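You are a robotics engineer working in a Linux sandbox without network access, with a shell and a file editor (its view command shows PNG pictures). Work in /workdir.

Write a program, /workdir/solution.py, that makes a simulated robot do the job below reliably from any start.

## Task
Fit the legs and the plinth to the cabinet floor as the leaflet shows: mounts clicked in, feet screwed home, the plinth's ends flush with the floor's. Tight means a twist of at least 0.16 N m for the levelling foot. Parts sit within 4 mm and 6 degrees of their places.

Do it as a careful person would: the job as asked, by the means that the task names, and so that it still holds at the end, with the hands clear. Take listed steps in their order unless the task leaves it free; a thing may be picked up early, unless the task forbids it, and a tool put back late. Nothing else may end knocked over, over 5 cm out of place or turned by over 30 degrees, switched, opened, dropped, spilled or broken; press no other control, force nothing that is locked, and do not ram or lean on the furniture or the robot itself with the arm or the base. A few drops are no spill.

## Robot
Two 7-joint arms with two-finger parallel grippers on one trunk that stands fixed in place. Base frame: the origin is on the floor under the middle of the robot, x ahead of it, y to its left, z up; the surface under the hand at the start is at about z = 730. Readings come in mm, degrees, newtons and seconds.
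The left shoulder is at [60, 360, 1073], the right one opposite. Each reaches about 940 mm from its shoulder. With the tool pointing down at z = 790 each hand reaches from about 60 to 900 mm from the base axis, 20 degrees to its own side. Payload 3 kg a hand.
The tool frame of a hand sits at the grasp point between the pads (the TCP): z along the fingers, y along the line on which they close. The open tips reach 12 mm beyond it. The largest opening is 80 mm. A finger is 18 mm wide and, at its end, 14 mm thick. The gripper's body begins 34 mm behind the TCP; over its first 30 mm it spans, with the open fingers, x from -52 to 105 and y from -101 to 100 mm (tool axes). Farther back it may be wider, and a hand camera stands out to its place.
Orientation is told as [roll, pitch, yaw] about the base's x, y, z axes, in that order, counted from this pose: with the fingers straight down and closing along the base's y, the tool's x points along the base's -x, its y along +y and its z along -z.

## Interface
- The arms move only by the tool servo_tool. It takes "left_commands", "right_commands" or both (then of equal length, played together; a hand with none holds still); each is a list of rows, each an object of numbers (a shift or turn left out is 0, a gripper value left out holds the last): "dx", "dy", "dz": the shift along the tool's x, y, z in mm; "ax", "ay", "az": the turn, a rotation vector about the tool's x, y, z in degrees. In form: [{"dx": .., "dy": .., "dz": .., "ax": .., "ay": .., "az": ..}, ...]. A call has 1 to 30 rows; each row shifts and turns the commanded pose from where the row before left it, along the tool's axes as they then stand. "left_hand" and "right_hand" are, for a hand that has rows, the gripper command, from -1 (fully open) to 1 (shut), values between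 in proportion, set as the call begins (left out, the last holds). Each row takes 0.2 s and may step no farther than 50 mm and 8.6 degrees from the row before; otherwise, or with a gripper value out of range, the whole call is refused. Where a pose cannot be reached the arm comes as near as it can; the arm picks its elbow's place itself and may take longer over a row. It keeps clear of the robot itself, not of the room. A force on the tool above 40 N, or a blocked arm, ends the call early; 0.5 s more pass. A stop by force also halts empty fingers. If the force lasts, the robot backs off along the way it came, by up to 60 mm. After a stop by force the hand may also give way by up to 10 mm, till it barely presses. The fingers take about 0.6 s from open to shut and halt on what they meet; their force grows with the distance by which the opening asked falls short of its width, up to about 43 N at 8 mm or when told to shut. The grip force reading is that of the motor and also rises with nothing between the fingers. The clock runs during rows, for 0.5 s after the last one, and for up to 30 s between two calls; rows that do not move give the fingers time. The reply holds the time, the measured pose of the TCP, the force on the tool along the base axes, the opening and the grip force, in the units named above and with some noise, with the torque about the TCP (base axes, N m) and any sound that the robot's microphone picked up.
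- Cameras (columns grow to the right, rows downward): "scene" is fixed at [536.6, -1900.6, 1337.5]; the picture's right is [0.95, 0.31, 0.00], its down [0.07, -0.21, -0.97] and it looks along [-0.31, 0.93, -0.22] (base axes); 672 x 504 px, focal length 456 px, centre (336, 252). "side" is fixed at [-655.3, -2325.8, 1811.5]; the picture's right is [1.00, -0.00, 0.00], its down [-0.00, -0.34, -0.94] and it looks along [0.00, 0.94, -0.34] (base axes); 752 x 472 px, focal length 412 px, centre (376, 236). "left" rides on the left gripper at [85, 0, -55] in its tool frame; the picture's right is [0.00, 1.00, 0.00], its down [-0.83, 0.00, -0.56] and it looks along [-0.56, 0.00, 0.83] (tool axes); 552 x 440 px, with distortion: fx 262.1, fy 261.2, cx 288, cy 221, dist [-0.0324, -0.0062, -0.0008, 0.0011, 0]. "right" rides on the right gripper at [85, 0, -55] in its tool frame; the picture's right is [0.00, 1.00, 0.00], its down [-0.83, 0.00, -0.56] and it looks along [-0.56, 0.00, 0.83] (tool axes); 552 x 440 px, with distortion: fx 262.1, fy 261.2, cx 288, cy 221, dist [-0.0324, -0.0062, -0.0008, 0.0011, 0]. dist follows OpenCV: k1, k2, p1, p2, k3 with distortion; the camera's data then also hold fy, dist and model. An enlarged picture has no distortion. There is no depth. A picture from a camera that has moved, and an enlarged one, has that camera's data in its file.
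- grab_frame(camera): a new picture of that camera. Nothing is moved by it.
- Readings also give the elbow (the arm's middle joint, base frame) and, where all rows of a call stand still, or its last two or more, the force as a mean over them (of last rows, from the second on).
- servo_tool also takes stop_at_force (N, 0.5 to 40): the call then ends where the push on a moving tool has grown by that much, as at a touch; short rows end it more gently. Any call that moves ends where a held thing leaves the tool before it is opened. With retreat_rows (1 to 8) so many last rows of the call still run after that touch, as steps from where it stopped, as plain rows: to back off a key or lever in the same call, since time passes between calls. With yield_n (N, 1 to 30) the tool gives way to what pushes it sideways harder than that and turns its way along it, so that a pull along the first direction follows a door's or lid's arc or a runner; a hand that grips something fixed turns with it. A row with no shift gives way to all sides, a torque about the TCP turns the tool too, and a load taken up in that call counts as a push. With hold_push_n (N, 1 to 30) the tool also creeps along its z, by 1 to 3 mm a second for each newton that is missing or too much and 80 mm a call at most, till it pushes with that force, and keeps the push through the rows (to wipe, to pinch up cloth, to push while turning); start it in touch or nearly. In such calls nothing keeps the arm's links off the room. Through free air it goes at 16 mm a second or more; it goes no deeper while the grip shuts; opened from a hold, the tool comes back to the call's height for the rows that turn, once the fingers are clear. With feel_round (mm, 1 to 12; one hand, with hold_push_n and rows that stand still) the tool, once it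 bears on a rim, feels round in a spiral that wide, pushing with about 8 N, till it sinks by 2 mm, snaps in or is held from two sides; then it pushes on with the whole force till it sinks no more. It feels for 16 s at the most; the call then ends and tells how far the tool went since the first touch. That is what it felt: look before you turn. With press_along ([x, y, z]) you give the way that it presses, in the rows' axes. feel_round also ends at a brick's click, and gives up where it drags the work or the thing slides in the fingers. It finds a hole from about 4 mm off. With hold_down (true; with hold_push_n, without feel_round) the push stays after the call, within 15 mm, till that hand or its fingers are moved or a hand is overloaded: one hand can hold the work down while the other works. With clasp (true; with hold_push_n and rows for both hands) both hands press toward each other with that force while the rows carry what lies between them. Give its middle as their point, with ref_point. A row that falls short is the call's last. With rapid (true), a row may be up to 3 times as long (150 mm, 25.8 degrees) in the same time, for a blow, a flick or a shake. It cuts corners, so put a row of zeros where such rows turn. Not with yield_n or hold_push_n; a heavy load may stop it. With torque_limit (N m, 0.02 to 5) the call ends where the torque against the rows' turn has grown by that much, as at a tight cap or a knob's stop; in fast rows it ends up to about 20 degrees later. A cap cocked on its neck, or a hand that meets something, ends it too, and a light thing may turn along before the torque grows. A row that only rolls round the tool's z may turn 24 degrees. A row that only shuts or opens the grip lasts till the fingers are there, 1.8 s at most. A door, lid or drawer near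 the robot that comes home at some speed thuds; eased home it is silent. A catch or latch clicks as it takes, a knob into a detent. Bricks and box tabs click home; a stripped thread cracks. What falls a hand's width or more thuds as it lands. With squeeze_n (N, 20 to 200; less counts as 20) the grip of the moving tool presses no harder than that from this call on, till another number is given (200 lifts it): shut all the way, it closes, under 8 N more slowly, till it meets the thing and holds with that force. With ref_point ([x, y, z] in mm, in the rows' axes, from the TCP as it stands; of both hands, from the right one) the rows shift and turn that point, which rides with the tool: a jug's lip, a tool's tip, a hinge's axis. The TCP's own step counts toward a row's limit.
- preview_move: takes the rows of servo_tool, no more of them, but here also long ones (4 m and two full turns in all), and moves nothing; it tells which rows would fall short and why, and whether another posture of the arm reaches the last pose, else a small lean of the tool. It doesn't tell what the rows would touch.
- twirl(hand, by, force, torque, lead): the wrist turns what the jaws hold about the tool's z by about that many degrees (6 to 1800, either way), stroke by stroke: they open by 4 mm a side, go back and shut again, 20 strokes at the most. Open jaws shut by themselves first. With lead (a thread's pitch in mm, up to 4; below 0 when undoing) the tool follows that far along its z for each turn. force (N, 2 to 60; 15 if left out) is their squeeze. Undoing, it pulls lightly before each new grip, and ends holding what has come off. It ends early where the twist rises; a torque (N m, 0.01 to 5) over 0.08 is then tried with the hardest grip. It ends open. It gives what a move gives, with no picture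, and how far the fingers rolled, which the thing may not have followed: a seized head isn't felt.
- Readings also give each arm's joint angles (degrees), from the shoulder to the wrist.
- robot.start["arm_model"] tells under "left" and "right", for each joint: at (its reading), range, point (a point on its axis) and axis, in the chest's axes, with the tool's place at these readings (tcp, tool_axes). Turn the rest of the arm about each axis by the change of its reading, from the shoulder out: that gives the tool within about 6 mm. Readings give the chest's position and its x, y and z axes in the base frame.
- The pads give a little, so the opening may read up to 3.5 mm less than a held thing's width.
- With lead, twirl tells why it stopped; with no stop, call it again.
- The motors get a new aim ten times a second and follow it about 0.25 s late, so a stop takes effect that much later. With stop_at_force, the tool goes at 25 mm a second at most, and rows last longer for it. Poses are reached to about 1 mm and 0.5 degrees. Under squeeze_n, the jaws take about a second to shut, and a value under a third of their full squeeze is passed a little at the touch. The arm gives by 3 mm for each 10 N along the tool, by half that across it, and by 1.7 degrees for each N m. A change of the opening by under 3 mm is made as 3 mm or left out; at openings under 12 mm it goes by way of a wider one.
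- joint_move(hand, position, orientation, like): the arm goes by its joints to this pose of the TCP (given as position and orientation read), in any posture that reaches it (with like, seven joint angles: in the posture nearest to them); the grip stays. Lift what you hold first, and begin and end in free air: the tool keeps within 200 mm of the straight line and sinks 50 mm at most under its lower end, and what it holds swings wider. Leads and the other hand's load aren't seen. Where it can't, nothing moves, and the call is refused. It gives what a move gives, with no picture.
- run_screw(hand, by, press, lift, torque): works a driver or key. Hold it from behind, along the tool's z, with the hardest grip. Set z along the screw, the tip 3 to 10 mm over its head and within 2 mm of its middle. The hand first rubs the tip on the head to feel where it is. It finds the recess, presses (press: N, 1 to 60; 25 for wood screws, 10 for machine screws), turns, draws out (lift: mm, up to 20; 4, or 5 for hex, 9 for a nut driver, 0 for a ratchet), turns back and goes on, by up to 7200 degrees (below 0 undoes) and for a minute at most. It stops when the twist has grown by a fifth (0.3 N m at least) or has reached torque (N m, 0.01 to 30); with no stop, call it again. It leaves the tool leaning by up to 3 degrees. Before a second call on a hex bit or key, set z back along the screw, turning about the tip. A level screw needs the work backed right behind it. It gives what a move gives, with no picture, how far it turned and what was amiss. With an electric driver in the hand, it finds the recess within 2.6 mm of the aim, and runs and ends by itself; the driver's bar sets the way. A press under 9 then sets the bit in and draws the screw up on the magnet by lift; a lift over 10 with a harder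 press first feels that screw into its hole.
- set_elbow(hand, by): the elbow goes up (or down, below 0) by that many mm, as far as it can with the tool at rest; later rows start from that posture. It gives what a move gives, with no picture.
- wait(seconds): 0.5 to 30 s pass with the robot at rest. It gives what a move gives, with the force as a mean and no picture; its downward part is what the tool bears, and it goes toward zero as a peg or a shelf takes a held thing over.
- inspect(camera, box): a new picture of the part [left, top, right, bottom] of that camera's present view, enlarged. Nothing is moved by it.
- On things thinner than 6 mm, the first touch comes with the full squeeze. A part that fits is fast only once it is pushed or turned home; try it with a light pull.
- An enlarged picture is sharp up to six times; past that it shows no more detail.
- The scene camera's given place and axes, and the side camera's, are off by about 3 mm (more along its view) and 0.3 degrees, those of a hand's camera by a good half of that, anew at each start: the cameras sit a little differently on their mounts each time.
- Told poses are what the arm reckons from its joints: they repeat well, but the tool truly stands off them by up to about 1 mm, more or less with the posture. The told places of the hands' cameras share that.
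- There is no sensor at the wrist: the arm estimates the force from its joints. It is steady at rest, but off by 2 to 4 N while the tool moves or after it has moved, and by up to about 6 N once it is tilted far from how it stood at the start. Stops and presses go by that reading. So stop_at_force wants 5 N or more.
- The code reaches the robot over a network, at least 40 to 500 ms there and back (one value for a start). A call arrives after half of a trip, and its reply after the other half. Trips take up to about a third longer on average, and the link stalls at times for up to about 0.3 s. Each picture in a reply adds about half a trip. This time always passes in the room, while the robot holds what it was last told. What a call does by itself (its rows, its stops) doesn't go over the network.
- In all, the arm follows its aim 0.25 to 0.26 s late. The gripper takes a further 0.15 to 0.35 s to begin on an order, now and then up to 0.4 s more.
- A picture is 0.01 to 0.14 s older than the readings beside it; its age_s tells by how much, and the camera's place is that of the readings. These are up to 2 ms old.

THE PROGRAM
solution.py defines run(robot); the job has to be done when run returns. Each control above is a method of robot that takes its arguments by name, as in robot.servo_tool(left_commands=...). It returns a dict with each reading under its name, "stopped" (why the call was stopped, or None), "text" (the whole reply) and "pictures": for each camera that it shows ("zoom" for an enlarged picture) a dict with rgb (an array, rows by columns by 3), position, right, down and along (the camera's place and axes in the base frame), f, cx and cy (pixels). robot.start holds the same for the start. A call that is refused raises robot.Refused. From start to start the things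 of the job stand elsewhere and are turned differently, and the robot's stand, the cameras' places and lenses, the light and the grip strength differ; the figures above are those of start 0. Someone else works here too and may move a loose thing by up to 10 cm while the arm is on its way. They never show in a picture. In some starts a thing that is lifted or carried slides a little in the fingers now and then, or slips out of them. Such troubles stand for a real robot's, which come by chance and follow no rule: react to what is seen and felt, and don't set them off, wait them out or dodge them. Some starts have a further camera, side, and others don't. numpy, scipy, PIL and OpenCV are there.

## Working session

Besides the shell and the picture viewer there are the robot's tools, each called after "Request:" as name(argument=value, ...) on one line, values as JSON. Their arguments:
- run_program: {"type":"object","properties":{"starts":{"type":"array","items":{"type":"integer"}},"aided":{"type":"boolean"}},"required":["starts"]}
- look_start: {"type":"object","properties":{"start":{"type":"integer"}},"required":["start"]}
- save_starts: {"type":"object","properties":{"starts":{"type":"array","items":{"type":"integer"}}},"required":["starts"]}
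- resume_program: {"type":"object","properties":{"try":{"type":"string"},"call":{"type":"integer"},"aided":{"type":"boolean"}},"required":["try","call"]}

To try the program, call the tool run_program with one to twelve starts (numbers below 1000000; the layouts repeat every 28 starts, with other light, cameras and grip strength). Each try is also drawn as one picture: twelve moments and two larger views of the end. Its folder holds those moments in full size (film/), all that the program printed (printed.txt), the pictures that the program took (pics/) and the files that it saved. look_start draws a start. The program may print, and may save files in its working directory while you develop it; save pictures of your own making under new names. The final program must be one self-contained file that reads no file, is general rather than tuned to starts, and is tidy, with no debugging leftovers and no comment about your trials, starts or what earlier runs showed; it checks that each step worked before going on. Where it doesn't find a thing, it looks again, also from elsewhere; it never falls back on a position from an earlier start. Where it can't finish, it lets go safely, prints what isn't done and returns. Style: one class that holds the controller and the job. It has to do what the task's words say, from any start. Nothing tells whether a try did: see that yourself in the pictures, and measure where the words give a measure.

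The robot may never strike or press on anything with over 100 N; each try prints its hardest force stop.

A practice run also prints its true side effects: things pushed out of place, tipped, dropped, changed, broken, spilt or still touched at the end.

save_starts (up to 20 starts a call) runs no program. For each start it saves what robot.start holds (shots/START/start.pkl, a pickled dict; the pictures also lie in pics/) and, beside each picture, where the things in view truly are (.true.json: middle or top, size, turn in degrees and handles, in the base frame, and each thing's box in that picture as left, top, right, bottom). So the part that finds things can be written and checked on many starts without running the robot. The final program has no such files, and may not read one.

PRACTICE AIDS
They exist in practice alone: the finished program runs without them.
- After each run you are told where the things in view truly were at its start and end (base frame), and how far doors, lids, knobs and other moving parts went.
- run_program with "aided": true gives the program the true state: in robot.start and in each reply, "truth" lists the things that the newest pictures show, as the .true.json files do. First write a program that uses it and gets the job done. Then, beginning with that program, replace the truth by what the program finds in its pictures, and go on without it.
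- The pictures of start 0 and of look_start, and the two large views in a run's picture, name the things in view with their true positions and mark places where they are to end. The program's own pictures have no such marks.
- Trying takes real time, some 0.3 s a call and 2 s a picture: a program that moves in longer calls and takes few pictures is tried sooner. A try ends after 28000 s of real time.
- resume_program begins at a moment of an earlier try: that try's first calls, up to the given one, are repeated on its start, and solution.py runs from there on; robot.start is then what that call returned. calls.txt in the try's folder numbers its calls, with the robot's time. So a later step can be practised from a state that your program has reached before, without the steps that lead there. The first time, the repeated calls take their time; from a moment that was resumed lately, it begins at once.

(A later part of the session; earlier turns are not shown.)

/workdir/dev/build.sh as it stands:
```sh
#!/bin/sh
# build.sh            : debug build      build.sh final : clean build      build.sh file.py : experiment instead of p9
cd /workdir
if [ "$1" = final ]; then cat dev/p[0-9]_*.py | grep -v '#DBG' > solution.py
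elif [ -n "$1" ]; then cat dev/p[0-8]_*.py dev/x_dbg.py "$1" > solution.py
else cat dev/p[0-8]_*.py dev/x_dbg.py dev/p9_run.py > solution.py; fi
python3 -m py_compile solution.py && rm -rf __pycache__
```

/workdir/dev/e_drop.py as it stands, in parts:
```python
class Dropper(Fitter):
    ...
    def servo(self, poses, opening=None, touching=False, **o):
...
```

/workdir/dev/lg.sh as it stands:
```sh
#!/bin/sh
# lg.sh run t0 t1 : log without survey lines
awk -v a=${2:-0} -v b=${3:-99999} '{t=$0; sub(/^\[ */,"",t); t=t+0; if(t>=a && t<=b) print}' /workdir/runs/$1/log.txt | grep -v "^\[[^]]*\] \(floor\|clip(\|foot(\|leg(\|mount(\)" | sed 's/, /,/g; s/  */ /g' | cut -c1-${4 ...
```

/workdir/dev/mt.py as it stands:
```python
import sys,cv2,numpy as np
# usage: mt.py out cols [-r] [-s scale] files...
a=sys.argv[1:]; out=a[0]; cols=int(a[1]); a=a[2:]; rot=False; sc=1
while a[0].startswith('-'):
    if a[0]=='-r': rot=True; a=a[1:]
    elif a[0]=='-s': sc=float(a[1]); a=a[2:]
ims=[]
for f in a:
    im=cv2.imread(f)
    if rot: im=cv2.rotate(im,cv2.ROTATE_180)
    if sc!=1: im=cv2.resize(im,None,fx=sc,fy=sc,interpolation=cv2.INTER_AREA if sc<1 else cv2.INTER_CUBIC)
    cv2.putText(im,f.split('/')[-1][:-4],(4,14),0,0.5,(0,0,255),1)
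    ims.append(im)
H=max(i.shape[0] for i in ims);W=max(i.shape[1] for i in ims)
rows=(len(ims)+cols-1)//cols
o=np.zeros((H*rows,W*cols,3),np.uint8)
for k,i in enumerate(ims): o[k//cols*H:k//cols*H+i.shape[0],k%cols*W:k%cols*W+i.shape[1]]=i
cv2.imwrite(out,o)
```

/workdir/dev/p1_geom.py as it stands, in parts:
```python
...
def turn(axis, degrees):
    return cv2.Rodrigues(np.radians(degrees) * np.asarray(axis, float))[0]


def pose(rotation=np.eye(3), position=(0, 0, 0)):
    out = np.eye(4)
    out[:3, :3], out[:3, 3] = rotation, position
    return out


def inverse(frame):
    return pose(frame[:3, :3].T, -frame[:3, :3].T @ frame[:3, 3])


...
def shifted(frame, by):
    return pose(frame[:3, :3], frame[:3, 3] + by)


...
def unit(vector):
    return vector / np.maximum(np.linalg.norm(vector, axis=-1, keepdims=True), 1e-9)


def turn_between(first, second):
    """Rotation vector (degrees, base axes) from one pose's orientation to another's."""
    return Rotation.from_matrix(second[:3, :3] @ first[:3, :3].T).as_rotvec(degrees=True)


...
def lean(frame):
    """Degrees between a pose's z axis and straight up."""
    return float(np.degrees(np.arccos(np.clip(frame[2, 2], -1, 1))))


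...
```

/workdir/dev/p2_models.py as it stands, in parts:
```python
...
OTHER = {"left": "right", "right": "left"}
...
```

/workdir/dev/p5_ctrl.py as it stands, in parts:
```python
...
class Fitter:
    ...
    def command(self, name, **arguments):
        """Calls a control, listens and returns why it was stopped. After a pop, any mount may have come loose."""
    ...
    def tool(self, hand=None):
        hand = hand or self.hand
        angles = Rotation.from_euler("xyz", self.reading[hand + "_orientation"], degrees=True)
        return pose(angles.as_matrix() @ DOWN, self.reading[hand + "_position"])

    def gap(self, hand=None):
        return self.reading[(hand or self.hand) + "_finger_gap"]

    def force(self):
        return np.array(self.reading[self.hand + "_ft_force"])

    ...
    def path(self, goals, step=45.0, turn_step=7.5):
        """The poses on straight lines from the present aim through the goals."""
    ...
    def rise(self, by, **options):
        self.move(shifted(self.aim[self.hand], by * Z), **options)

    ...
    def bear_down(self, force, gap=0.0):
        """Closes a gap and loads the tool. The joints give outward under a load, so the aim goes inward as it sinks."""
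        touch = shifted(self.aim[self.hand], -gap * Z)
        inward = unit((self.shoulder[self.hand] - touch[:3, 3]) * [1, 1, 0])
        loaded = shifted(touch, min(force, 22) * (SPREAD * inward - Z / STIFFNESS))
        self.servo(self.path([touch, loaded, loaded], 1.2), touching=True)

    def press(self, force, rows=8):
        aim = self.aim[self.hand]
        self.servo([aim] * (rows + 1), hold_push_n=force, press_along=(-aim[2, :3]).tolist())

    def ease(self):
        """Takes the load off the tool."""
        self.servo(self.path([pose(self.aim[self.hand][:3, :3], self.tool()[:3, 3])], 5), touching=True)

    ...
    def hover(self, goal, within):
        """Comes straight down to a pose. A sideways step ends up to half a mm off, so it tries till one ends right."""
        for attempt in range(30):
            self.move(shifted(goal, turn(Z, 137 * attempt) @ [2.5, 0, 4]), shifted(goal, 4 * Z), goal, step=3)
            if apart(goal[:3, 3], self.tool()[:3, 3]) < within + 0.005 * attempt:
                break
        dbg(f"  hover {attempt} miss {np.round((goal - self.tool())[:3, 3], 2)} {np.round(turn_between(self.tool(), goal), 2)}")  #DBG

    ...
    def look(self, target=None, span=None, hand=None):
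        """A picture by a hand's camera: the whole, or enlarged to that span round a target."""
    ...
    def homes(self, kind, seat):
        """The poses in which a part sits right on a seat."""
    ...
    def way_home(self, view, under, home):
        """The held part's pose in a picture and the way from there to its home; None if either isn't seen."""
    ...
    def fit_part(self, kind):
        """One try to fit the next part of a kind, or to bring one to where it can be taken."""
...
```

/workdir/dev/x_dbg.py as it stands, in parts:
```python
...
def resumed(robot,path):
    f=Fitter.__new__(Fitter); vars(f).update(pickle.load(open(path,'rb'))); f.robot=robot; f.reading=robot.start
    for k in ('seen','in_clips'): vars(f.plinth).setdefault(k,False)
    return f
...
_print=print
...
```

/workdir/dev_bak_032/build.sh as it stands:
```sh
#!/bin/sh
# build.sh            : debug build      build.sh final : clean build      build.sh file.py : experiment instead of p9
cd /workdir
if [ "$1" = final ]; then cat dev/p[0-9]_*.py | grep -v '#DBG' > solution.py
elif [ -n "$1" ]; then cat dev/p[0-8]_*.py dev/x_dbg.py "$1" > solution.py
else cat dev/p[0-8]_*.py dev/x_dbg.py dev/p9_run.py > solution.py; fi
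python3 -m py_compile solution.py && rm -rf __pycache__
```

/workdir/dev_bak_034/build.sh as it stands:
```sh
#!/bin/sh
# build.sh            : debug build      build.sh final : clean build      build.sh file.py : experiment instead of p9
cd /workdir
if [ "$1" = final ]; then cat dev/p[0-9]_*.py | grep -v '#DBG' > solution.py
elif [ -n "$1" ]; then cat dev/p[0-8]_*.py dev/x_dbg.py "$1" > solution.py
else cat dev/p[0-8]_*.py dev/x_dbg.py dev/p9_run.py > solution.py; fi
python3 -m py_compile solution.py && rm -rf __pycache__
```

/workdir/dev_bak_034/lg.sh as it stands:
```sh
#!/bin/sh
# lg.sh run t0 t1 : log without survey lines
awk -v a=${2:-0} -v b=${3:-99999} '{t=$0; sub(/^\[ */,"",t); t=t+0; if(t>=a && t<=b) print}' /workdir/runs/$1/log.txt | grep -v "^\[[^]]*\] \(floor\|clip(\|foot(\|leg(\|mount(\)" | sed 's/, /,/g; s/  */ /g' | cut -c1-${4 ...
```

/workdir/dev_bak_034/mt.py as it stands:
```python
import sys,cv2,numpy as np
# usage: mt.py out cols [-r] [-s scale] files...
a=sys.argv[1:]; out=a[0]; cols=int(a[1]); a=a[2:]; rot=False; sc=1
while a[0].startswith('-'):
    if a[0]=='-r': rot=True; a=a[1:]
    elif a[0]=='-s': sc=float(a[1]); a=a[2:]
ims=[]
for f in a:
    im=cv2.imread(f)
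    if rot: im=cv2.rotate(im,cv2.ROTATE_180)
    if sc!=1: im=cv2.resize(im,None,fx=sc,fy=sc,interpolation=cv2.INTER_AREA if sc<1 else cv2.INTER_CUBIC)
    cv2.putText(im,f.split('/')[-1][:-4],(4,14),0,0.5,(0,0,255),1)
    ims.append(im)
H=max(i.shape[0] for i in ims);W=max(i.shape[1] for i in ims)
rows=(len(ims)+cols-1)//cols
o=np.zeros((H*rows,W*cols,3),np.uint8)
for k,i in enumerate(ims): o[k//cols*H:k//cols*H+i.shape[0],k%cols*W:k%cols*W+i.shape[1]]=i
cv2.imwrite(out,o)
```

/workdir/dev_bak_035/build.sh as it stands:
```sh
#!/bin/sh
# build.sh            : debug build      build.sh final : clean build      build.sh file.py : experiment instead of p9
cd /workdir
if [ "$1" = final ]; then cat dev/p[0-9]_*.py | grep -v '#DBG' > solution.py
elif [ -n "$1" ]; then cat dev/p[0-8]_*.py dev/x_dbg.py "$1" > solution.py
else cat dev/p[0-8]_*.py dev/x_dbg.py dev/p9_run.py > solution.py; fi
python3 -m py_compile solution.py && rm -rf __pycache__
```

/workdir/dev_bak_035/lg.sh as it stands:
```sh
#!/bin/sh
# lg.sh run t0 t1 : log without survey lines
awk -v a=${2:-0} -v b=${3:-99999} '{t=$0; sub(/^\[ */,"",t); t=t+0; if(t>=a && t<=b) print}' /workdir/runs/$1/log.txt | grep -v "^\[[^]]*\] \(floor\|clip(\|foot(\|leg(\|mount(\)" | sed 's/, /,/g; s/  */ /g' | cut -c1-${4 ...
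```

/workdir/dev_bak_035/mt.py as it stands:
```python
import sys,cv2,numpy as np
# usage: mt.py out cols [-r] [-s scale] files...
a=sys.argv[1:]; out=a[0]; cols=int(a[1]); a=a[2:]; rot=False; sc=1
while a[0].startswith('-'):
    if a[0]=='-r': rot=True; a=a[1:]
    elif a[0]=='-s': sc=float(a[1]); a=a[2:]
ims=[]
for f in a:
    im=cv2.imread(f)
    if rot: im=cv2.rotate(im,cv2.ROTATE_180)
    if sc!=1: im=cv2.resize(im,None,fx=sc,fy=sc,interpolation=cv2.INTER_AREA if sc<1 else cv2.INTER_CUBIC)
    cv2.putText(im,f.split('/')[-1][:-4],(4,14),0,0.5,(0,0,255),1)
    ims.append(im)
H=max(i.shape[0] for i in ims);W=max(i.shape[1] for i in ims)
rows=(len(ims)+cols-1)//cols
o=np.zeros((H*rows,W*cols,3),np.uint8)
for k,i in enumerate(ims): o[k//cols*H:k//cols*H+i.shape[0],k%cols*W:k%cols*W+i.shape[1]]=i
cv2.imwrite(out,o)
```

```bash
cd /workdir; dev/lg.sh 035_start22 1385 1445 150; dev/lg.sh 035_start22 1500 1560 150 | head -20; grep -n "f09[0-9]" runs/035_start22/log.txt | head -3 >/dev/null; python3 dev/mt.py /tmp/a.png 3 -s 0.8 runs/035_start22/f09[0-5].jpg
```

```text
[ 1385s] hover 1 miss [-0.01 -0.03 0.23] [-0.04 0.13 -0.15]
[ 1392s] enter leg [0.26,0.58,-1.33] (rim 21) [-1. -0.9 2.9]
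[ 1396s] pressed [ 0.22 0.29 -1.23] [ 2.6 -1.9 7.2] 
[ 1402s] f090 fitted leg 0.88 d[-0.0,0.5,-1.2] r[-0.1,0.3,-0.0]
[ 1402s] pick leg [446.0,27.0,769.0] lean 0 right yaw 20 tilt 0 z 796.0 cost 0.0 real 1348
[ 1407s] f091 examine leg 0.90 d[3.9,0.8,-2.5] r[0.2,-0.3,1.2]
[ 1423s] f092 held leg 0.81 d[0.1,2.1,-2.6] r[0.3,0.5,-0.4]
[ 1423s] f093 seat mount 0.00 d[0.0,0.0,0.0] r[0.0,0.0,0.0]
[ 1425s] f094 held leg 0.83 d[0.2,0.3,0.5] r[-0.0,-0.1,-0.2]
[ 1425s] f095 seat mount 0.00 d[0.0,0.0,0.0] r[0.0,0.0,0.0]
[ 1426s] f096 held leg 0.87 d[-0.1,-0.4,-1.0] r[-0.0,0.2,0.0]
[ 1426s] f097 seat mount 0.00 d[0.0,0.0,0.0] r[0.0,0.0,0.0]
[ 1428s] f098 held leg 0.88 d[-0.1,0.3,0.1] r[0.0,0.0,-0.0]
[ 1428s] f099 seat mount 0.00 d[0.0,0.0,0.0] r[0.0,0.0,0.0]
[ 1428s] Setback: the seat for a leg wasn't seen.
[ 1500s] f100 study leg 0.58 d[-1.1,2.1,-0.7] r[0.2,-0.2,-0.6] at [442.0,86.0,765.0] l0 true t leg [3.0,-1.0,4.0] l0
[ 1500s] f101 study leg 0.58 d[-1.1,2.1,-0.7] r[0.2,-0.2,-0.6] at [442.0,86.0,765.0] l0 true t leg [3.0,-1.0,4.0] l0
[ 1514s] f102 fitted clip 0.82 d[-0.9,0.2,-0.1] r[-0.0,-0.3,-0.2]
[ 1514s] pick leg [442.0,86.0,765.0] lean 0 left yaw -91 tilt 0 z 792.6 cost 0.0 real 1449
[ 1520s] f103 examine leg 0.76 d[0.7,0.0,2.3] r[0.0,-0.2,0.6]
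[ 1537s] f104 held leg 0.93 d[-2.5,-1.0,-1.8] r[0.1,0.3,0.4]
[ 1537s] f105 seat mount 0.00 d[0.0,0.0,0.0] r[0.0,0.0,0.0]
[ 1538s] f106 held leg 0.91 d[0.2,-0.3,0.5] r[-0.1,0.1,-0.1]
[ 1538s] f107 seat mount 0.00 d[0.0,0.0,0.0] r[0.0,0.0,0.0]
[ 1540s] f108 held leg 0.90 d[-0.0,0.1,-0.0] r[0.0,-0.0,-0.1]
[ 1540s] f109 seat mount 0.00 d[0.0,0.0,0.0] r[0.0,0.0,0.0]
[ 1541s] f110 held leg 0.91 d[0.0,-0.0,-0.1] r[-0.0,0.0,0.0]
[ 1541s] f111 seat mount 0.00 d[0.0,0.0,0.0] r[0.0,0.0,0.0]
[ 1541s] Setback: the seat for a leg wasn't seen.
```

View /tmp/a.png

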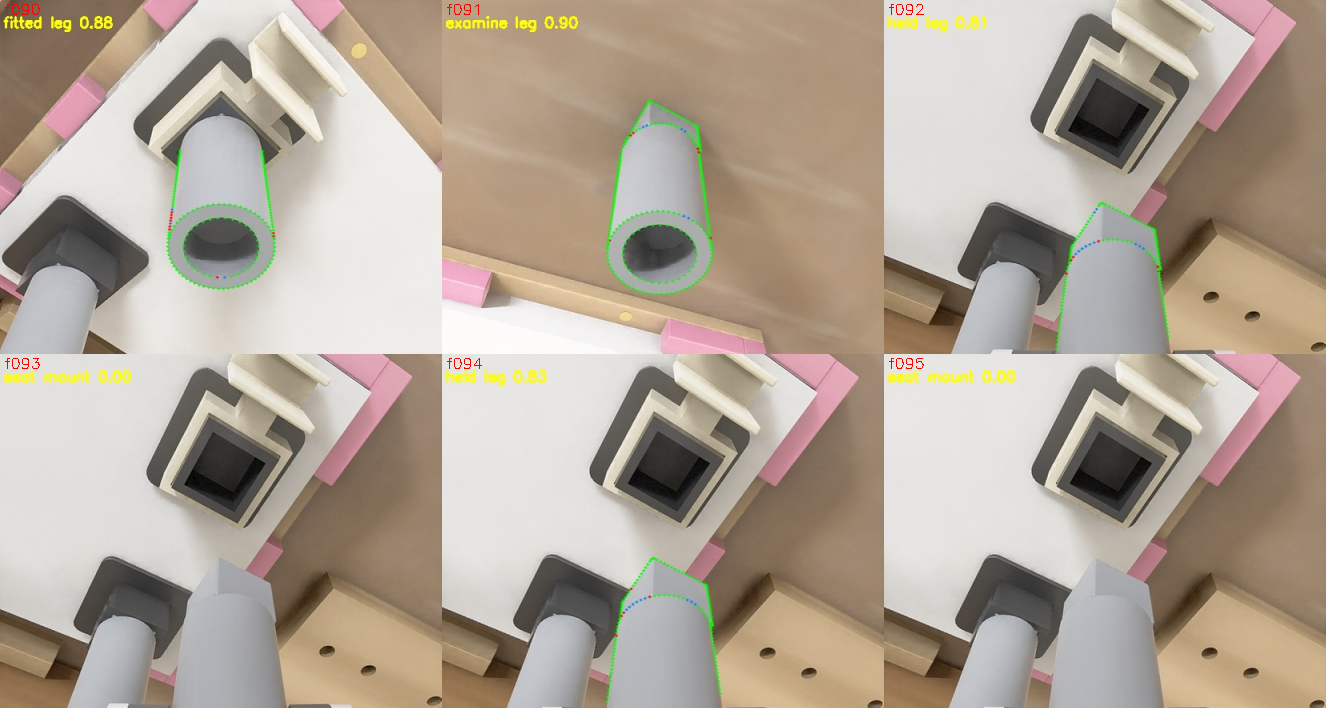

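```bash
cd /workdir
cat dev/res.sh; dev/res.sh 035_start11 359; ls runs/035_start11/state_03*; grep -n "hook" -A28 dev/old_p5_v*.txt | head -70; cat dev/e14.py | head -40
```

```text
#!/bin/sh
# res.sh run time : the state file at/after that time and the call to resume from
cd /workdir; python3 - "$1" "$2" <<'P'
import sys,glob
run,t=sys.argv[1],float(sys.argv[2])
fs=sorted(glob.glob(f'/workdir/runs/{run}/state_*.pkl'),key=lambda f:float(f.split('_')[-1][:-4]))
f=min(fs,key=lambda f:abs(float(f.split('_')[-1][:-4])-t)); ts=float(f.split('_')[-1][:-4])
calls=[l.split() for l in open(f'/workdir/runs/{run}/calls.txt')]
print(f, [c for c in calls if abs(float(c[1])-ts)<0.35])
P
/workdir/runs/035_start11/state_0358.9.pkl [['202', '358.9', 's', 'servo_tool'], ['203', '359.1', 's', 'inspect']]
runs/035_start11/state_0354.3.pkl
runs/035_start11/state_0358.9.pkl


def run(robot):
    import glob
    f = resumed(robot, sorted(glob.glob('/workdir/runs/032_start15/state_030*.pkl'))[0])
    stack = [s for s in f.fitted if 'clip' in s][0]
    thing = stack['clip']; home = thing.pose
    tool = home @ inverse(thing.grip)
    thing.pose = shifted(home, 15 * Z)
    f.grip(Record(thing=thing, hand=thing.hand, tool=shifted(tool, 15 * Z), back=Z, width=thing.width))
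    def show(tag): _print(tag, np.round((f.tool() - tool)[:3, 3], 2), np.round(turn_between(tool, f.tool()), 1), f.force(), f.reading['stopped'] or '')
    show('gripped')
    f.bear_down(20); show('bear')
    base = f.aim[f.hand]
    for name, moves in (('x', [shifted(base, d * X) for d in (-3, 3, 0)]), ('y', [shifted(base, d * Y) for d in (-3, 3, 0)]),
                        ('rz', [pose(turn(Z, d) @ base[:3, :3], base[:3, 3]) for d in (-3, 3, 0)]),
                        ('rx', [pose(turn(X, d) @ base[:3, :3], base[:3, 3]) for d in (-3, 3, 0)]),
                        ('ry', [pose(turn(Y, d) @ base[:3, :3], base[:3, 3]) for d in (-4, 4, 0)])):
        for m in moves:
            f.servo(f.path([m, m, m], 1.0, 1.0), touching=True); show(name)
            if f.force()[2] < 10: break
        if f.force()[2] < 10: break
    f.press(30); show('press')
    f.release()
```

```bash
cd /workdir; cat > dev/e15.py <<'E'

class T(Fitter):
    def enter(self, home, stack):
        held = self.held; goal = home @ inverse(held.grip)
        def rd():
            self.command("wait", seconds=0.5)
            return np.r_[self.force(), self.reading[self.hand + "_ft_torque"]]
        for off, load in (((1.2, 0), 12), ((-1.2, 0), 12), ((0, 1.2), 12), ((0, -1.2), 12), ((1.2, 1.2), 12), ((0.8, 0), 18), ((-0.8, 0), 18), ((0.5, 0), 8), ((-0.5, 0), 8), ((0, 0), 8)):
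            g = shifted(goal, [*off, 0])
            self.hover(shifted(g, 26 * Z), 0.17)
            a = rd(); t0 = self.tool()
            self.bear_down(load, self.tool()[2, 3] - g[2, 3] - 21)
            b = rd()
            _print(off, load, 'at', np.round((self.tool() - goal)[:3, 3], 2), 'rot', np.round(turn_between(t0, self.tool()), 2), 'free', np.round(a, 2), 'd', np.round(b - a, 2))
            self.ease(); self.rise(5)
        raise SystemExit

def run(robot):
    f = resumed(robot, '/workdir/runs/035_start11/state_0358.9.pkl'); f.__class__ = T
    try: f.fit_part("clip")
    except SystemExit: pass
E
dev/build.sh dev/e15.py
```

```text
(no output)
```

Request:
resume_program(try="035_start11", call=203, aided=true)

```text
start 11: the program ran to its end; ended at 530 s after 111 calls; force stops 0; side effects: lg clip2 is still touched; picture: runs/036_start11/film.png
truly, at the start (base frame, mm): cabinet leg middle [782.0, -443.0, 769.0], turned -28.0 degrees; cabinet leg middle [369.0, -227.0, 769.0], turned 16.0 degrees; cabinet leg middle [432.0, -121.0, 769.0], turned -119.0 degrees; cabinet leg middle [889.0, -284.0, 769.0], turned -149.0 degrees; plinth clip middle [495.0, 366.0, 747.0], turned 61.0 degrees; plinth clip middle [446.0, 252.0, 747.0], turned 59.0 degrees; plinth board middle [714.0, 23.0, 778.0], turned -90.0 degrees; leg mount middle [607.0, 444.0, 747.0], turned 109.0 degrees; levelling foot middle [393.0, 40.0, 744.0], turned 52.0 degrees; leg mount middle [536.0, 241.0, 747.0], turned -152.0 degrees; levelling foot middle [551.0, -423.0, 744.0], turned 94.0 degrees; leg mount middle [729.0, 328.0, 754.0], turned -90.0 degrees; levelling foot middle [694.0, -393.0, 744.0], turned 168.0 degrees; leg mount middle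 [310.0, 227.0, 747.0], turned 116.0 degrees; levelling foot middle [870.0, -39.0, 744.0], turned -117.0 degrees; leg board middle [611.0, -275.0, 740.0], turned -90.0 degrees
truly, at the end (base frame, mm): cabinet leg middle [782.0, -443.0, 769.0], turned -28.0 degrees; cabinet leg middle [369.0, -227.0, 769.0], turned 16.0 degrees; cabinet leg middle [432.0, -121.0, 769.0], turned -119.0 degrees; cabinet leg middle [889.0, -284.0, 769.0], turned -149.0 degrees; plinth clip middle [532.0, -112.0, 777.0], turned -90.0 degrees; plinth clip middle [533.0, 112.0, 801.0], turned -90.0 degrees; plinth board middle [714.0, 23.0, 778.0], turned -90.0 degrees; leg mount middle [546.0, 112.0, 766.0], turned 90.0 degrees; levelling foot middle [393.0, 40.0, 744.0], turned 52.0 degrees; leg mount middle [640.0, -112.0, 763.0], turned 90.0 degrees; levelling foot middle [551.0, -423.0, 744.0], turned 94.0 degrees; leg mount middle [641.0, 112.0, 766.0], turned -90.0 degrees; levelling foot middle [694.0, -393.0, 744.0], turned 168.0 degrees; leg mount middle [545.0, -112.0, 763.0], turned -90.0 degrees; levelling foot middle [870.0, -39.0, 744.0], turned -117.0 degrees; cabinet floor middle [586.0, 0.0, 750.0], turned -90.0 degrees
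(1.2, 0) 12 at [ 1.31  0.35 20.76] rot [-0.3  0.   0.1] free [-0.2  -0.4  -1.    0.06  0.03 -0.09] d [-1.7   1.6  11.3   0.06  0.07 -0.08]
(-1.2, 0) 12 at [-1.49 -0.85 20.66] rot [-0.2 -0.2 -0. ] free [-0.5  -1.   -0.1   0.3  -0.02 -0.04] d [-0.8   0.8  11.7  -0.32  0.09  0.04]
(0, 1.2) 12 at [ 0.11  1.35 21.06] rot [-0.2  0.  -0. ] free [-0.3   0.7  -0.8   0.03 -0.03  0.08] d [-2.    1.4  12.    0.05  0.16  0.  ]
(0, -1.2) 12 at [ 0.51 -1.35 20.66] rot [-0.1  0.  -0. ] free [-0.8  -0.1  -0.4   0.13  0.    0.02] d [-0.8   0.4  11.    0.    0.18 -0.13]
(1.2, 1.2) 12 at [ 1.61  0.95 20.76] rot [-0.2  0.   0.1] free [ 0.9   0.   -1.   -0.05  0.05  0.03] d [-2.9  -0.4  10.2   0.05  0.03  0.09]
(0.8, 0) 18 at [ 0.71 -0.05 20.96] rot [-0.1 -0.1  0.1] free [ 0.3   0.3  -0.3   0.22  0.13  0.05] d [-0.5  -1.3  13.7   0.04  0.09 -0.13]
(-0.8, 0) 18 at [-0.69  0.35 20.76] rot [-0.5 -0.1 -0. ] free [-1.    0.2   1.    0.13 -0.07 -0.07] d [ 1.5   0.7  13.5  -0.17  0.36  0.2 ]
(0.5, 0) 8 at [ 0.51 -0.15 20.66] rot [-0.1 -0.1 -0. ] free [-0.4  -0.6  -0.9   0.15  0.12  0.08] d [ 0.8  -0.7   7.6   0.06  0.   -0.25]
(-0.5, 0) 8 at [-0.29 -0.25 20.76] rot [-0.1 -0.1 -0. ] free [-0.6  -0.2  -1.    0.11 -0.14 -0.07] d [-0.1  -1.8   7.9   0.06  0.11  0.05]
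(0, 0) 8 at [ 0.21 -0.25 20.66] rot [-0.1 -0.1 -0. ] free [-0.1   0.1   1.    0.   -0.11 -0.15] d [ 1.7  -0.4   6.    0.1   0.33  0.17]
```

```bash
cd /workdir
cat > dev/e15.py <<'E'

class T(Fitter):
    def enter(self, home, stack):
        held = self.held; goal = home @ inverse(held.grip); under = stack["mount"]; h0 = self.homes("clip", self.fitted.index(stack))[0][:3, 3]
        def side(tag):
            self.command("wait", seconds=0.5)
            w = self.way_home(self.look(h0 + 21 * Z, 75, OTHER[self.hand]), under, h0)
            _print(tag, 'tool', np.round((self.tool() - goal)[:3, 3], 2), 'way', w and np.round(w[1] + 21 * Z, 2), 'tilt', w and round(lean(w[0]), 1), self.force())
            return w[1][2] + 21 if w else None
        for off in ((0.7, 0), (0.5, 0), (0.35, 0), (0.2, 0), (0, 0), (0, 0)):
            g = shifted(goal, [*off, 0])
            self.hover(shifted(g, 26 * Z), 0.1)
            side(f'hover {off}')
            self.bear_down(10, self.tool()[2, 3] - g[2, 3] - 21)
            side(' bear')
            self.ease(); self.rise(3.5, step=1)
            z = side(' lift')
            if z is not None and z > -1.5: break
        self.servo(self.path([shifted(self.aim[self.hand], -4.5 * Z)], 1), touching=True); side(' down')
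        self.servo(self.path([shifted(self.aim[self.hand], 1.2 * X)] * 2, 1), touching=True); side(' shifted')
        self.bear_down(30); side(' bear')
        self.press(30); side(' press')
        raise SystemExit

def run(robot):
    f = resumed(robot, '/workdir/runs/035_start11/state_0358.9.pkl'); f.__class__ = T
    try: f.fit_part("clip")
    except SystemExit: pass
E
dev/build.sh dev/e15.py
```

```text
(no output)
```

Request:
resume_program(try="035_start11", call=203, aided=true)

```text
start 11: the program ran to its end; ended at 423 s after 43 calls; force stops 0; side effects: lg clip2 is still touched; picture: runs/037_start11/film.png
truly, at the start (base frame, mm): cabinet leg middle [782.0, -443.0, 769.0], turned -28.0 degrees; cabinet leg middle [369.0, -227.0, 769.0], turned 16.0 degrees; cabinet leg middle [432.0, -121.0, 769.0], turned -119.0 degrees; cabinet leg middle [889.0, -284.0, 769.0], turned -149.0 degrees; plinth clip middle [495.0, 366.0, 747.0], turned 61.0 degrees; plinth clip middle [446.0, 252.0, 747.0], turned 59.0 degrees; plinth board middle [714.0, 23.0, 778.0], turned -90.0 degrees; leg mount middle [607.0, 444.0, 747.0], turned 109.0 degrees; levelling foot middle [393.0, 40.0, 744.0], turned 52.0 degrees; leg mount middle [536.0, 241.0, 747.0], turned -152.0 degrees; levelling foot middle [551.0, -423.0, 744.0], turned 94.0 degrees; leg mount middle [729.0, 328.0, 754.0], turned -90.0 degrees; levelling foot middle [694.0, -393.0, 744.0], turned 168.0 degrees; leg mount middle [310.0, 227.0, 747.0], turned 116.0 degrees; levelling foot middle [870.0, -39.0, 744.0], turned -117.0 degrees; leg board middle [611.0, -275.0, 740.0], turned -90.0 degrees
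truly, at the end (base frame, mm): cabinet leg middle [782.0, -443.0, 769.0], turned -28.0 degrees; cabinet leg middle [369.0, -227.0, 769.0], turned 16.0 degrees; cabinet leg middle [432.0, -121.0, 769.0], turned -119.0 degrees; cabinet leg middle [889.0, -284.0, 769.0], turned -149.0 degrees; plinth clip middle [533.0, -112.0, 776.0], turned -90.0 degrees; plinth clip middle [537.0, 112.0, 797.0], turned -90.0 degrees; plinth board middle [714.0, 23.0, 778.0], turned -90.0 degrees; leg mount middle [546.0, 112.0, 763.0], turned 90.0 degrees; levelling foot middle [393.0, 40.0, 744.0], turned 52.0 degrees; leg mount middle [641.0, -112.0, 763.0], turned 90.0 degrees; levelling foot middle [551.0, -423.0, 744.0], turned 94.0 degrees; leg mount middle [641.0, 112.0, 763.0], turned -90.0 degrees; levelling foot middle [694.0, -393.0, 744.0], turned 168.0 degrees; leg mount middle [546.0, -112.0, 763.0], turned -90.0 degrees; levelling foot middle [870.0, -39.0, 744.0], turned -117.0 degrees; cabinet floor middle [586.0, 0.0, 747.0], turned -90.0 degrees
hover (0.7, 0) tool [ 0.72  0.05 26.34] way [-0.96  3.23 -5.95] tilt 0.2 [-0.9 -1.2  0.1]
 bear tool [ 0.72 -0.35 20.84] way [-1.07  3.45 -0.73] tilt 0.3 [-0.7 -1.6  8.3]
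 lift tool [ 0.82 -0.45 23.04] way [-1.06  2.98 -0.66] tilt 0.1 [-2.  -0.5 -1.6]
 down tool [ 0.92 -0.65 20.84] way [-1.1   3.49 -0.73] tilt 0.2 [-1.2  0.5  3.3]
 shifted tool [ 1.02 -0.75 20.74] way [-1.14  3.44 -0.7 ] tilt 0.1 [-3.5  0.8  4.3]
 bear tool [ 1.02 -0.65 20.64] way [-1.09  3.61 -0.62] tilt 0.1 [-4.6  0.  22.2]
 press tool [ 2.62 -0.45 16.84] way [-1.3   3.04  1.52] tilt 7.4 [-2.9  0.7 26.9]
```

```bash
cd /workdir
cat > dev/e15.py <<'E'

class T(Fitter):
    def enter(self, home, stack):
        held = self.held; goal = home @ inverse(held.grip); under = stack["mount"]; h0 = self.homes("clip", self.fitted.index(stack))[0][:3, 3]
        def side(tag):
            self.command("wait", seconds=0.5)
            w = self.way_home(self.look(h0 + 21 * Z, 75, OTHER[self.hand]), under, h0)
            _print(tag, 'tool', np.round((self.tool() - goal)[:3, 3], 2), 'way', w and np.round(w[1] + 21 * Z, 2), 'tilt', w and round(lean(w[0]), 1), self.force())
            return w[1][2] + 21 if w else None
        def go(v): self.servo(self.path([shifted(self.aim[self.hand], v)] * 2, 1), touching=True)
        g = shifted(goal, [0.8, 0, 0])
        self.hover(shifted(g, 26 * Z), 0.1); side('hover')
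        for h in (23, 22, 21.5):
            go((g[2, 3] + h - self.aim[self.hand][2, 3]) * Z); side(f'down to {h}')
            go(3 * Z); side('  up 3')
        go((g[2, 3] + 19 - self.aim[self.hand][2, 3]) * Z); side('touch')
        go(1.8 * Z); side('eased')
        for k in range(4):
            go(-1.2 * X); side(' -x')
        go(4.8 * X); side(' back')
        for k in range(3):
            go(1.2 * X); side(' +x')
        go(-3.6 * X); side(' back')
        go(3 * Z); side('  up 3')
        raise SystemExit

def run(robot):
    f = resumed(robot, '/workdir/runs/035_start11/state_0358.9.pkl'); f.__class__ = T
    try: f.fit_part("clip")
    except SystemExit: pass
E
dev/build.sh dev/e15.py; grep -h -A12 "enter clip \[[^]]*,2[01]\.[0-9]*\]" runs/034_start10/log.txt runs/034_start3/log.txt runs/035_start26/log.txt | grep -E "enter|way|seat" | cut -c1-120
```

```text
(no output)
```

Request:
resume_program(try="035_start11", call=203, aided=true)

```text
start 11: the program ran to its end; ended at 487 s after 99 calls; force stops 0; side effects: lg clip2 is still touched; picture: runs/038_start11/film.png
truly, at the start (base frame, mm): cabinet leg middle [782.0, -443.0, 769.0], turned -28.0 degrees; cabinet leg middle [369.0, -227.0, 769.0], turned 16.0 degrees; cabinet leg middle [432.0, -121.0, 769.0], turned -119.0 degrees; cabinet leg middle [889.0, -284.0, 769.0], turned -149.0 degrees; plinth clip middle [495.0, 366.0, 747.0], turned 61.0 degrees; plinth clip middle [446.0, 252.0, 747.0], turned 59.0 degrees; plinth board middle [714.0, 23.0, 778.0], turned -90.0 degrees; leg mount middle [607.0, 444.0, 747.0], turned 109.0 degrees; levelling foot middle [393.0, 40.0, 744.0], turned 52.0 degrees; leg mount middle [536.0, 241.0, 747.0], turned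 -152.0 degrees; levelling foot middle [551.0, -423.0, 744.0], turned 94.0 degrees; leg mount middle [729.0, 328.0, 754.0], turned -90.0 degrees; levelling foot middle [694.0, -393.0, 744.0], turned 168.0 degrees; leg mount middle [310.0, 227.0, 747.0], turned 116.0 degrees; levelling foot middle [870.0, -39.0, 744.0], turned -117.0 degrees; leg board middle [611.0, -275.0, 740.0], turned -90.0 degrees
truly, at the end (base frame, mm): cabinet leg middle [782.0, -443.0, 769.0], turned -28.0 degrees; cabinet leg middle [369.0, -227.0, 769.0], turned 16.0 degrees; cabinet leg middle [432.0, -121.0, 769.0], turned -119.0 degrees; cabinet leg middle [889.0, -284.0, 769.0], turned -149.0 degrees; plinth clip middle [533.0, -112.0, 776.0], turned -90.0 degrees; plinth clip middle [533.0, 112.0, 799.0], turned -90.0 degrees; plinth board middle [714.0, 23.0, 778.0], turned -90.0 degrees; leg mount middle [546.0, 112.0, 764.0], turned 90.0 degrees; levelling foot middle [393.0, 40.0, 744.0], turned 52.0 degrees; leg mount middle [641.0, -112.0, 763.0], turned 90.0 degrees; levelling foot middle [551.0, -423.0, 744.0], turned 94.0 degrees; leg mount middle [641.0, 112.0, 764.0], turned -90.0 degrees; levelling foot middle [694.0, -393.0, 744.0], turned 168.0 degrees; leg mount middle [546.0, -112.0, 763.0], turned -90.0 degrees; levelling foot middle [870.0, -39.0, 744.0], turned -117.0 degrees; cabinet floor middle [586.0, 0.0, 748.0], turned -90.0 degrees
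hover tool [1.020e+00 2.000e-02 2.599e+01] way [-0.82  2.49 -5.31] tilt 0.5 [ 0.6 -0.2 -0.2]
down to 23 tool [ 0.82 -0.18 22.89] way [-0.84  2.34 -2.38] tilt 0.6 [ 0.7  0.1 -0.2]
  up 3 tool [8.200e-01 2.000e-02 2.579e+01] way [-0.76  2.8  -5.34] tilt 0.5 [ 0.4  0.2 -0.6]
down to 22 tool [ 0.92  0.12 22.69] way [-0.84  2.12 -1.98] tilt 0.6 [-0.4  0.6 -1.3]
  up 3 tool [8.200e-01 2.000e-02 2.509e+01] way [-0.77  2.62 -4.53] tilt 0.5 [-0.5 -0.4 -0.8]
down to 21.5 tool [1.120e+00 2.000e-02 2.169e+01] way [-0.86  2.51 -1.27] tilt 0.6 [-0.3 -0.8 -1.6]
  up 3 tool [ 0.92  0.22 24.29] way [-0.76  2.1  -3.76] tilt 0.5 [-0.4 -0.5 -0.8]
touch tool [ 0.82 -0.68 20.79] way [-0.9   3.21 -0.64] tilt 0.3 [-1.3  0.7  3.4]
eased tool [ 0.62 -0.28 20.79] way [-0.88  2.78 -0.6 ] tilt 0.3 [-0.5  0.  -0.6]
 -x tool [-0.08 -0.38 20.89] way [-0.88  2.8  -0.61] tilt 0.3 [ 1.5 -0.7 -1. ]
 -x tool [-0.18 -0.38 20.99] way [-0.86  3.42 -0.69] tilt 0.5 [ 5.4 -1.1 -1.9]
 -x tool [-0.38 -0.38 21.19] way [-0.72  2.87 -0.64] tilt 0.8 [ 7.7 -1.6 -1.5]
 -x tool [-0.68 -0.28 21.69] way [-0.53  2.83 -0.66] tilt 1.0 [ 9.8 -1.4 -1.7]
 back tool [ 0.62 -0.48 21.19] way [-0.81  2.64 -0.64] tilt 0.3 [-1.8 -0.2 -0.2]
 +x tool [ 0.72 -0.48 21.19] way [-0.81  2.78 -0.66] tilt 0.3 [-3.9 -0.1  0.3]
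 +x tool [ 0.92 -0.88 21.19] way [-0.84  3.   -0.69] tilt 0.3 [-6.6 -0.3  1. ]
 +x tool [ 1.32 -1.08 21.19] way [-0.88  3.05 -0.64] tilt 0.3 [-9.1  0.9  2.3]
 back tool [ 1.22 -0.78 21.19] way [-0.89  3.49 -0.78] tilt 0.4 [-0.3 -0.2 -0.7]
  up 3 tool [ 0.32 -0.48 22.29] way [-0.86  2.75 -0.7 ] tilt 0.3 [-1.1 -1.3 -4.1]
```

```bash
cd /workdir
for r in 034_start10 034_start3 035_start26 032_start9 032_start21; do echo == $r; sed 's/, /,/g; s/  */ /g' runs/$r/log.txt | awk '/enter clip/{split($0,a,","); z=a[3]+0; if(z>5){n=12}} n>0{print; n--}' | grep -E "enter|way|seat|held" | cut -c1-100 | head -12; done
```

```text
== 034_start10
[ 308s] enter clip [0.19,0.03,21.07] (rim 21) [-0.9 1.2 30.7]
[ 310s] f031 held clip 0.82 d[-0.2,-0.3,-0.1] r[0.0,0.0,-0.0]
[ 311s] f032 held clip 0.85 d[0.1,0.2,0.4] r[0.0,-0.0,-0.0]
[ 311s] f034 seat mount 0.32 d[0.7,0.6,5.1] r[0.0,-0.0,-0.0]
[ 312s] f036 seat mount 0.90 d[-0.2,5.3,5.6] r[0.4,-0.0,-0.0]
[ 312s] way [-0.1 0. 0.43]
== 034_start3
[ 394s] enter clip [0.47,0.41,20.0] (rim 21) [-2.5 -4.8 28.8]
[ 396s] f035 held clip 0.85 d[0.5,-0.1,0.9] r[0.0,2.0,0.0]
[ 398s] f036 held clip 0.87 d[-0.3,-0.0,0.1] r[0.0,0.1,0.0]
[ 398s] f038 seat mount 0.84 d[-1.2,-2.0,1.2] r[0.2,0.0,0.2]
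[ 399s] f040 seat mount 0.90 d[-0.5,-2.6,2.9] r[0.4,-0.1,0.2]
[ 399s] way [-0.37 0.24 0.43]
== 035_start26
[ 1072s] enter clip [0.32,-0.25,21.55] (rim 21) [-2.6 1.2 29.6]
[ 1074s] f080 held clip 0.70 d[0.5,-0.2,0.9] r[-0.0,0.9,0.0]
[ 1075s] f081 held clip 0.71 d[-0.5,0.2,0.6] r[-0.0,-0.2,0.0]
[ 1075s] f083 seat mount 0.55 d[0.4,-0.8,1.7] r[0.0,-0.0,-0.1]
[ 1079s] f085 seat mount 0.90 d[0.9,4.6,-0.3] r[0.0,-0.0,0.1]
[ 1079s] way [-0.6 -0.01 -5.2 ]
[ 1094s] enter clip [0.59,-1.91,12.23] (rim 21) [-2.1 -2.5 25.1]
[ 1172s] f091 held clip 0.82 d[2.4,0.2,0.9] r[-0.0,-0.3,-0.0]
[ 1172s] f092 seat mount 0.92 d[0.3,-0.1,0.6] r[0.1,-0.3,-0.4]
== 032_start9
== 032_start21
```

```bash
cd /workdir; cat > dev/e15.py <<'E'

class T(Fitter):
    def enter(self, home, stack):
        held = self.held; goal = home @ inverse(held.grip); under = stack["mount"]; h0 = self.homes("clip", self.fitted.index(stack))[0][:3, 3]
        rim = h0 + 21 * Z
        def side(tag):
            views = [self.look(rim, 110), self.look(rim, 75, OTHER[self.hand])]
            front, w = [self.way_home(v, under, h0) for v in views]
            way = None
            if front and w:
                rays = [unit(rim - each.pose[:3, 3]) for each in views]
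                lines = [unit(np.cross(Z, ray)) for ray in rays]; lines.append(np.cross(rays[1], lines[1]))
                way = np.linalg.solve(lines, [lines[0] @ front[1], lines[1] @ w[1], lines[2] @ w[1]]) + 21 * Z
            _print(tag, np.round((self.tool() - goal)[:3, 3], 1).tolist(), 'way', way is not None and np.round(way, 2).tolist(), 'tilt', w and round(lean(w[0]), 1), self.force().tolist(), self.sounds)
            return way[2] if way is not None else -9
        def go(v): self.servo(self.path([shifted(self.aim[self.hand], v)] * 2, 1), touching=True)
        for off in (4, 3, 2.2, 1.6, 1.2, 0.8):
            g = shifted(goal, [off, 0, 0])
            self.hover(shifted(g, 22.3 * Z), 0.3); side(f'hover {off}')
            go(-3 * Z); side(' touch')
            go(5.5 * Z)
            if side(' up') > -1: break
        go(-4 * Z); side('down')
        base = self.aim[self.hand]
        for a in (2, 4, 6, 8):
            m = pose(turn(X, a) @ base[:3, :3], base[:3, 3] + (15 * np.radians(a) - 3) * Z)
            self.servo(self.path([m] * 2, 1, 0.7), touching=True); side(f'roll {a}')
        go(6 * Z); side('up')
        raise SystemExit

def run(robot):
    f = resumed(robot, '/workdir/runs/035_start11/state_0358.9.pkl'); f.__class__ = T
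    try: f.fit_part("clip")
    except SystemExit: pass
E
dev/build.sh dev/e15.py
```

```text
(no output)
```

Request:
resume_program(try="035_start11", call=203, aided=true)

```text
start 11: the program ran to its end; ended at 478 s after 106 calls; force stops 0; side effects: lg clip2 is still touched; picture: runs/039_start11/film.png
truly, at the start (base frame, mm): cabinet leg middle [782.0, -443.0, 769.0], turned -28.0 degrees; cabinet leg middle [369.0, -227.0, 769.0], turned 16.0 degrees; cabinet leg middle [432.0, -121.0, 769.0], turned -119.0 degrees; cabinet leg middle [889.0, -284.0, 769.0], turned -149.0 degrees; plinth clip middle [495.0, 366.0, 747.0], turned 61.0 degrees; plinth clip middle [446.0, 252.0, 747.0], turned 59.0 degrees; plinth board middle [714.0, 23.0, 778.0], turned -90.0 degrees; leg mount middle [607.0, 444.0, 747.0], turned 109.0 degrees; levelling foot middle [393.0, 40.0, 744.0], turned 52.0 degrees; leg mount middle [536.0, 241.0, 747.0], turned -152.0 degrees; levelling foot middle [551.0, -423.0, 744.0], turned 94.0 degrees; leg mount middle [729.0, 328.0, 754.0], turned -90.0 degrees; levelling foot middle [694.0, -393.0, 744.0], turned 168.0 degrees; leg mount middle [310.0, 227.0, 747.0], turned 116.0 degrees; levelling foot middle [870.0, -39.0, 744.0], turned -117.0 degrees; leg board middle [611.0, -275.0, 740.0], turned -90.0 degrees
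truly, at the end (base frame, mm): cabinet leg middle [782.0, -443.0, 769.0], turned -28.0 degrees; cabinet leg middle [369.0, -227.0, 769.0], turned 16.0 degrees; cabinet leg middle [432.0, -121.0, 769.0], turned -119.0 degrees; cabinet leg middle [889.0, -284.0, 769.0], turned -149.0 degrees; plinth clip middle [533.0, -112.0, 776.0], turned -90.0 degrees; plinth clip middle [534.0, 113.0, 802.0], turned -91.0 degrees; plinth board middle [714.0, 23.0, 778.0], turned -90.0 degrees; leg mount middle [546.0, 112.0, 763.0], turned 90.0 degrees; levelling foot middle [393.0, 40.0, 744.0], turned 52.0 degrees; leg mount middle [641.0, -112.0, 763.0], turned 90.0 degrees; levelling foot middle [551.0, -423.0, 744.0], turned 94.0 degrees; leg mount middle [641.0, 112.0, 763.0], turned -90.0 degrees; levelling foot middle [694.0, -393.0, 744.0], turned 168.0 degrees; leg mount middle [546.0, -112.0, 763.0], turned -90.0 degrees; levelling foot middle [870.0, -39.0, 744.0], turned -117.0 degrees; cabinet floor middle [586.0, 0.0, 747.0], turned -90.0 degrees
hover 4 [4.0, 0.0, 22.7] way False tilt 0.2 [0.0, -1.3, -0.2] 
 touch [4.1, -0.2, 21.1] way False tilt 0.0 [-2.2, 0.4, 5.6] 
 up [4.0, -0.1, 24.6] way False tilt 0.2 [-1.2, 0.1, -0.5] 
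hover 3 [2.8, -0.1, 22.2] way False tilt 0.2 [-0.8, -0.6, 0.6] 
 touch [2.9, -0.6, 21.0] way False tilt 0.1 [-2.6, -0.1, 5.5] 
 up [2.8, -0.3, 24.4] way False tilt 0.2 [-0.5, 0.5, -0.4] 
hover 2.2 [2.4, -0.1, 22.3] way False tilt 0.2 [-0.4, 0.5, 1.2] 
 touch [2.5, -0.3, 21.2] way False tilt 0.1 [-0.7, -0.2, 2.8] 
 up [1.9, 0.2, 25.0] way False tilt 0.3 [-0.2, 0.4, -1.0] 
hover 1.6 [1.6, -0.3, 22.3] way False tilt 0.2 [0.7, -0.8, -0.6] 
 touch [1.9, -0.8, 21.0] way False tilt 0.1 [0.2, -1.7, 1.4] 
 up [1.6, 0.2, 25.2] way False tilt 0.2 [-1.4, -0.1, -0.7] 
hover 1.2 [1.0, 0.2, 22.9] way False tilt 0.2 [-1.8, 0.8, -0.5] 
 touch [1.4, 0.1, 21.0] way False tilt 0.1 [-2.0, 0.9, 4.2] 
 up [0.9, 0.1, 24.7] way False tilt 0.4 [-0.8, -0.4, -1.4] 
hover 0.8 [0.5, 0.0, 22.5] way False tilt 0.2 [-0.5, -1.2, 0.5] 
 touch [0.7, -0.6, 21.1] way False tilt 0.1 [-1.8, -1.4, 4.6] 
 up [0.3, -0.9, 23.0] way [-1.27, -0.37, 0.03] tilt 0.1 [-0.5, -2.4, -4.5] 
down [0.7, -0.3, 21.0] way False tilt 0.1 [-1.4, -0.6, 0.3] 
roll 2 [0.8, -0.7, 21.4] way False tilt 1.8 [-2.1, -1.0, 7.1] 
roll 4 [1.1, -1.1, 21.8] way False tilt 3.5 [-1.3, -1.4, 7.8] 
roll 6 [1.1, -1.5, 22.2] way False tilt 5.3 [-1.2, -2.5, 7.0] 
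roll 8 [1.5, -2.1, 22.8] way False tilt 7.8 [-0.7, -2.3, 8.4] 
up [0.6, 0.4, 26.0] way False tilt 8.1 [-2.0, -0.2, 0.7]
```

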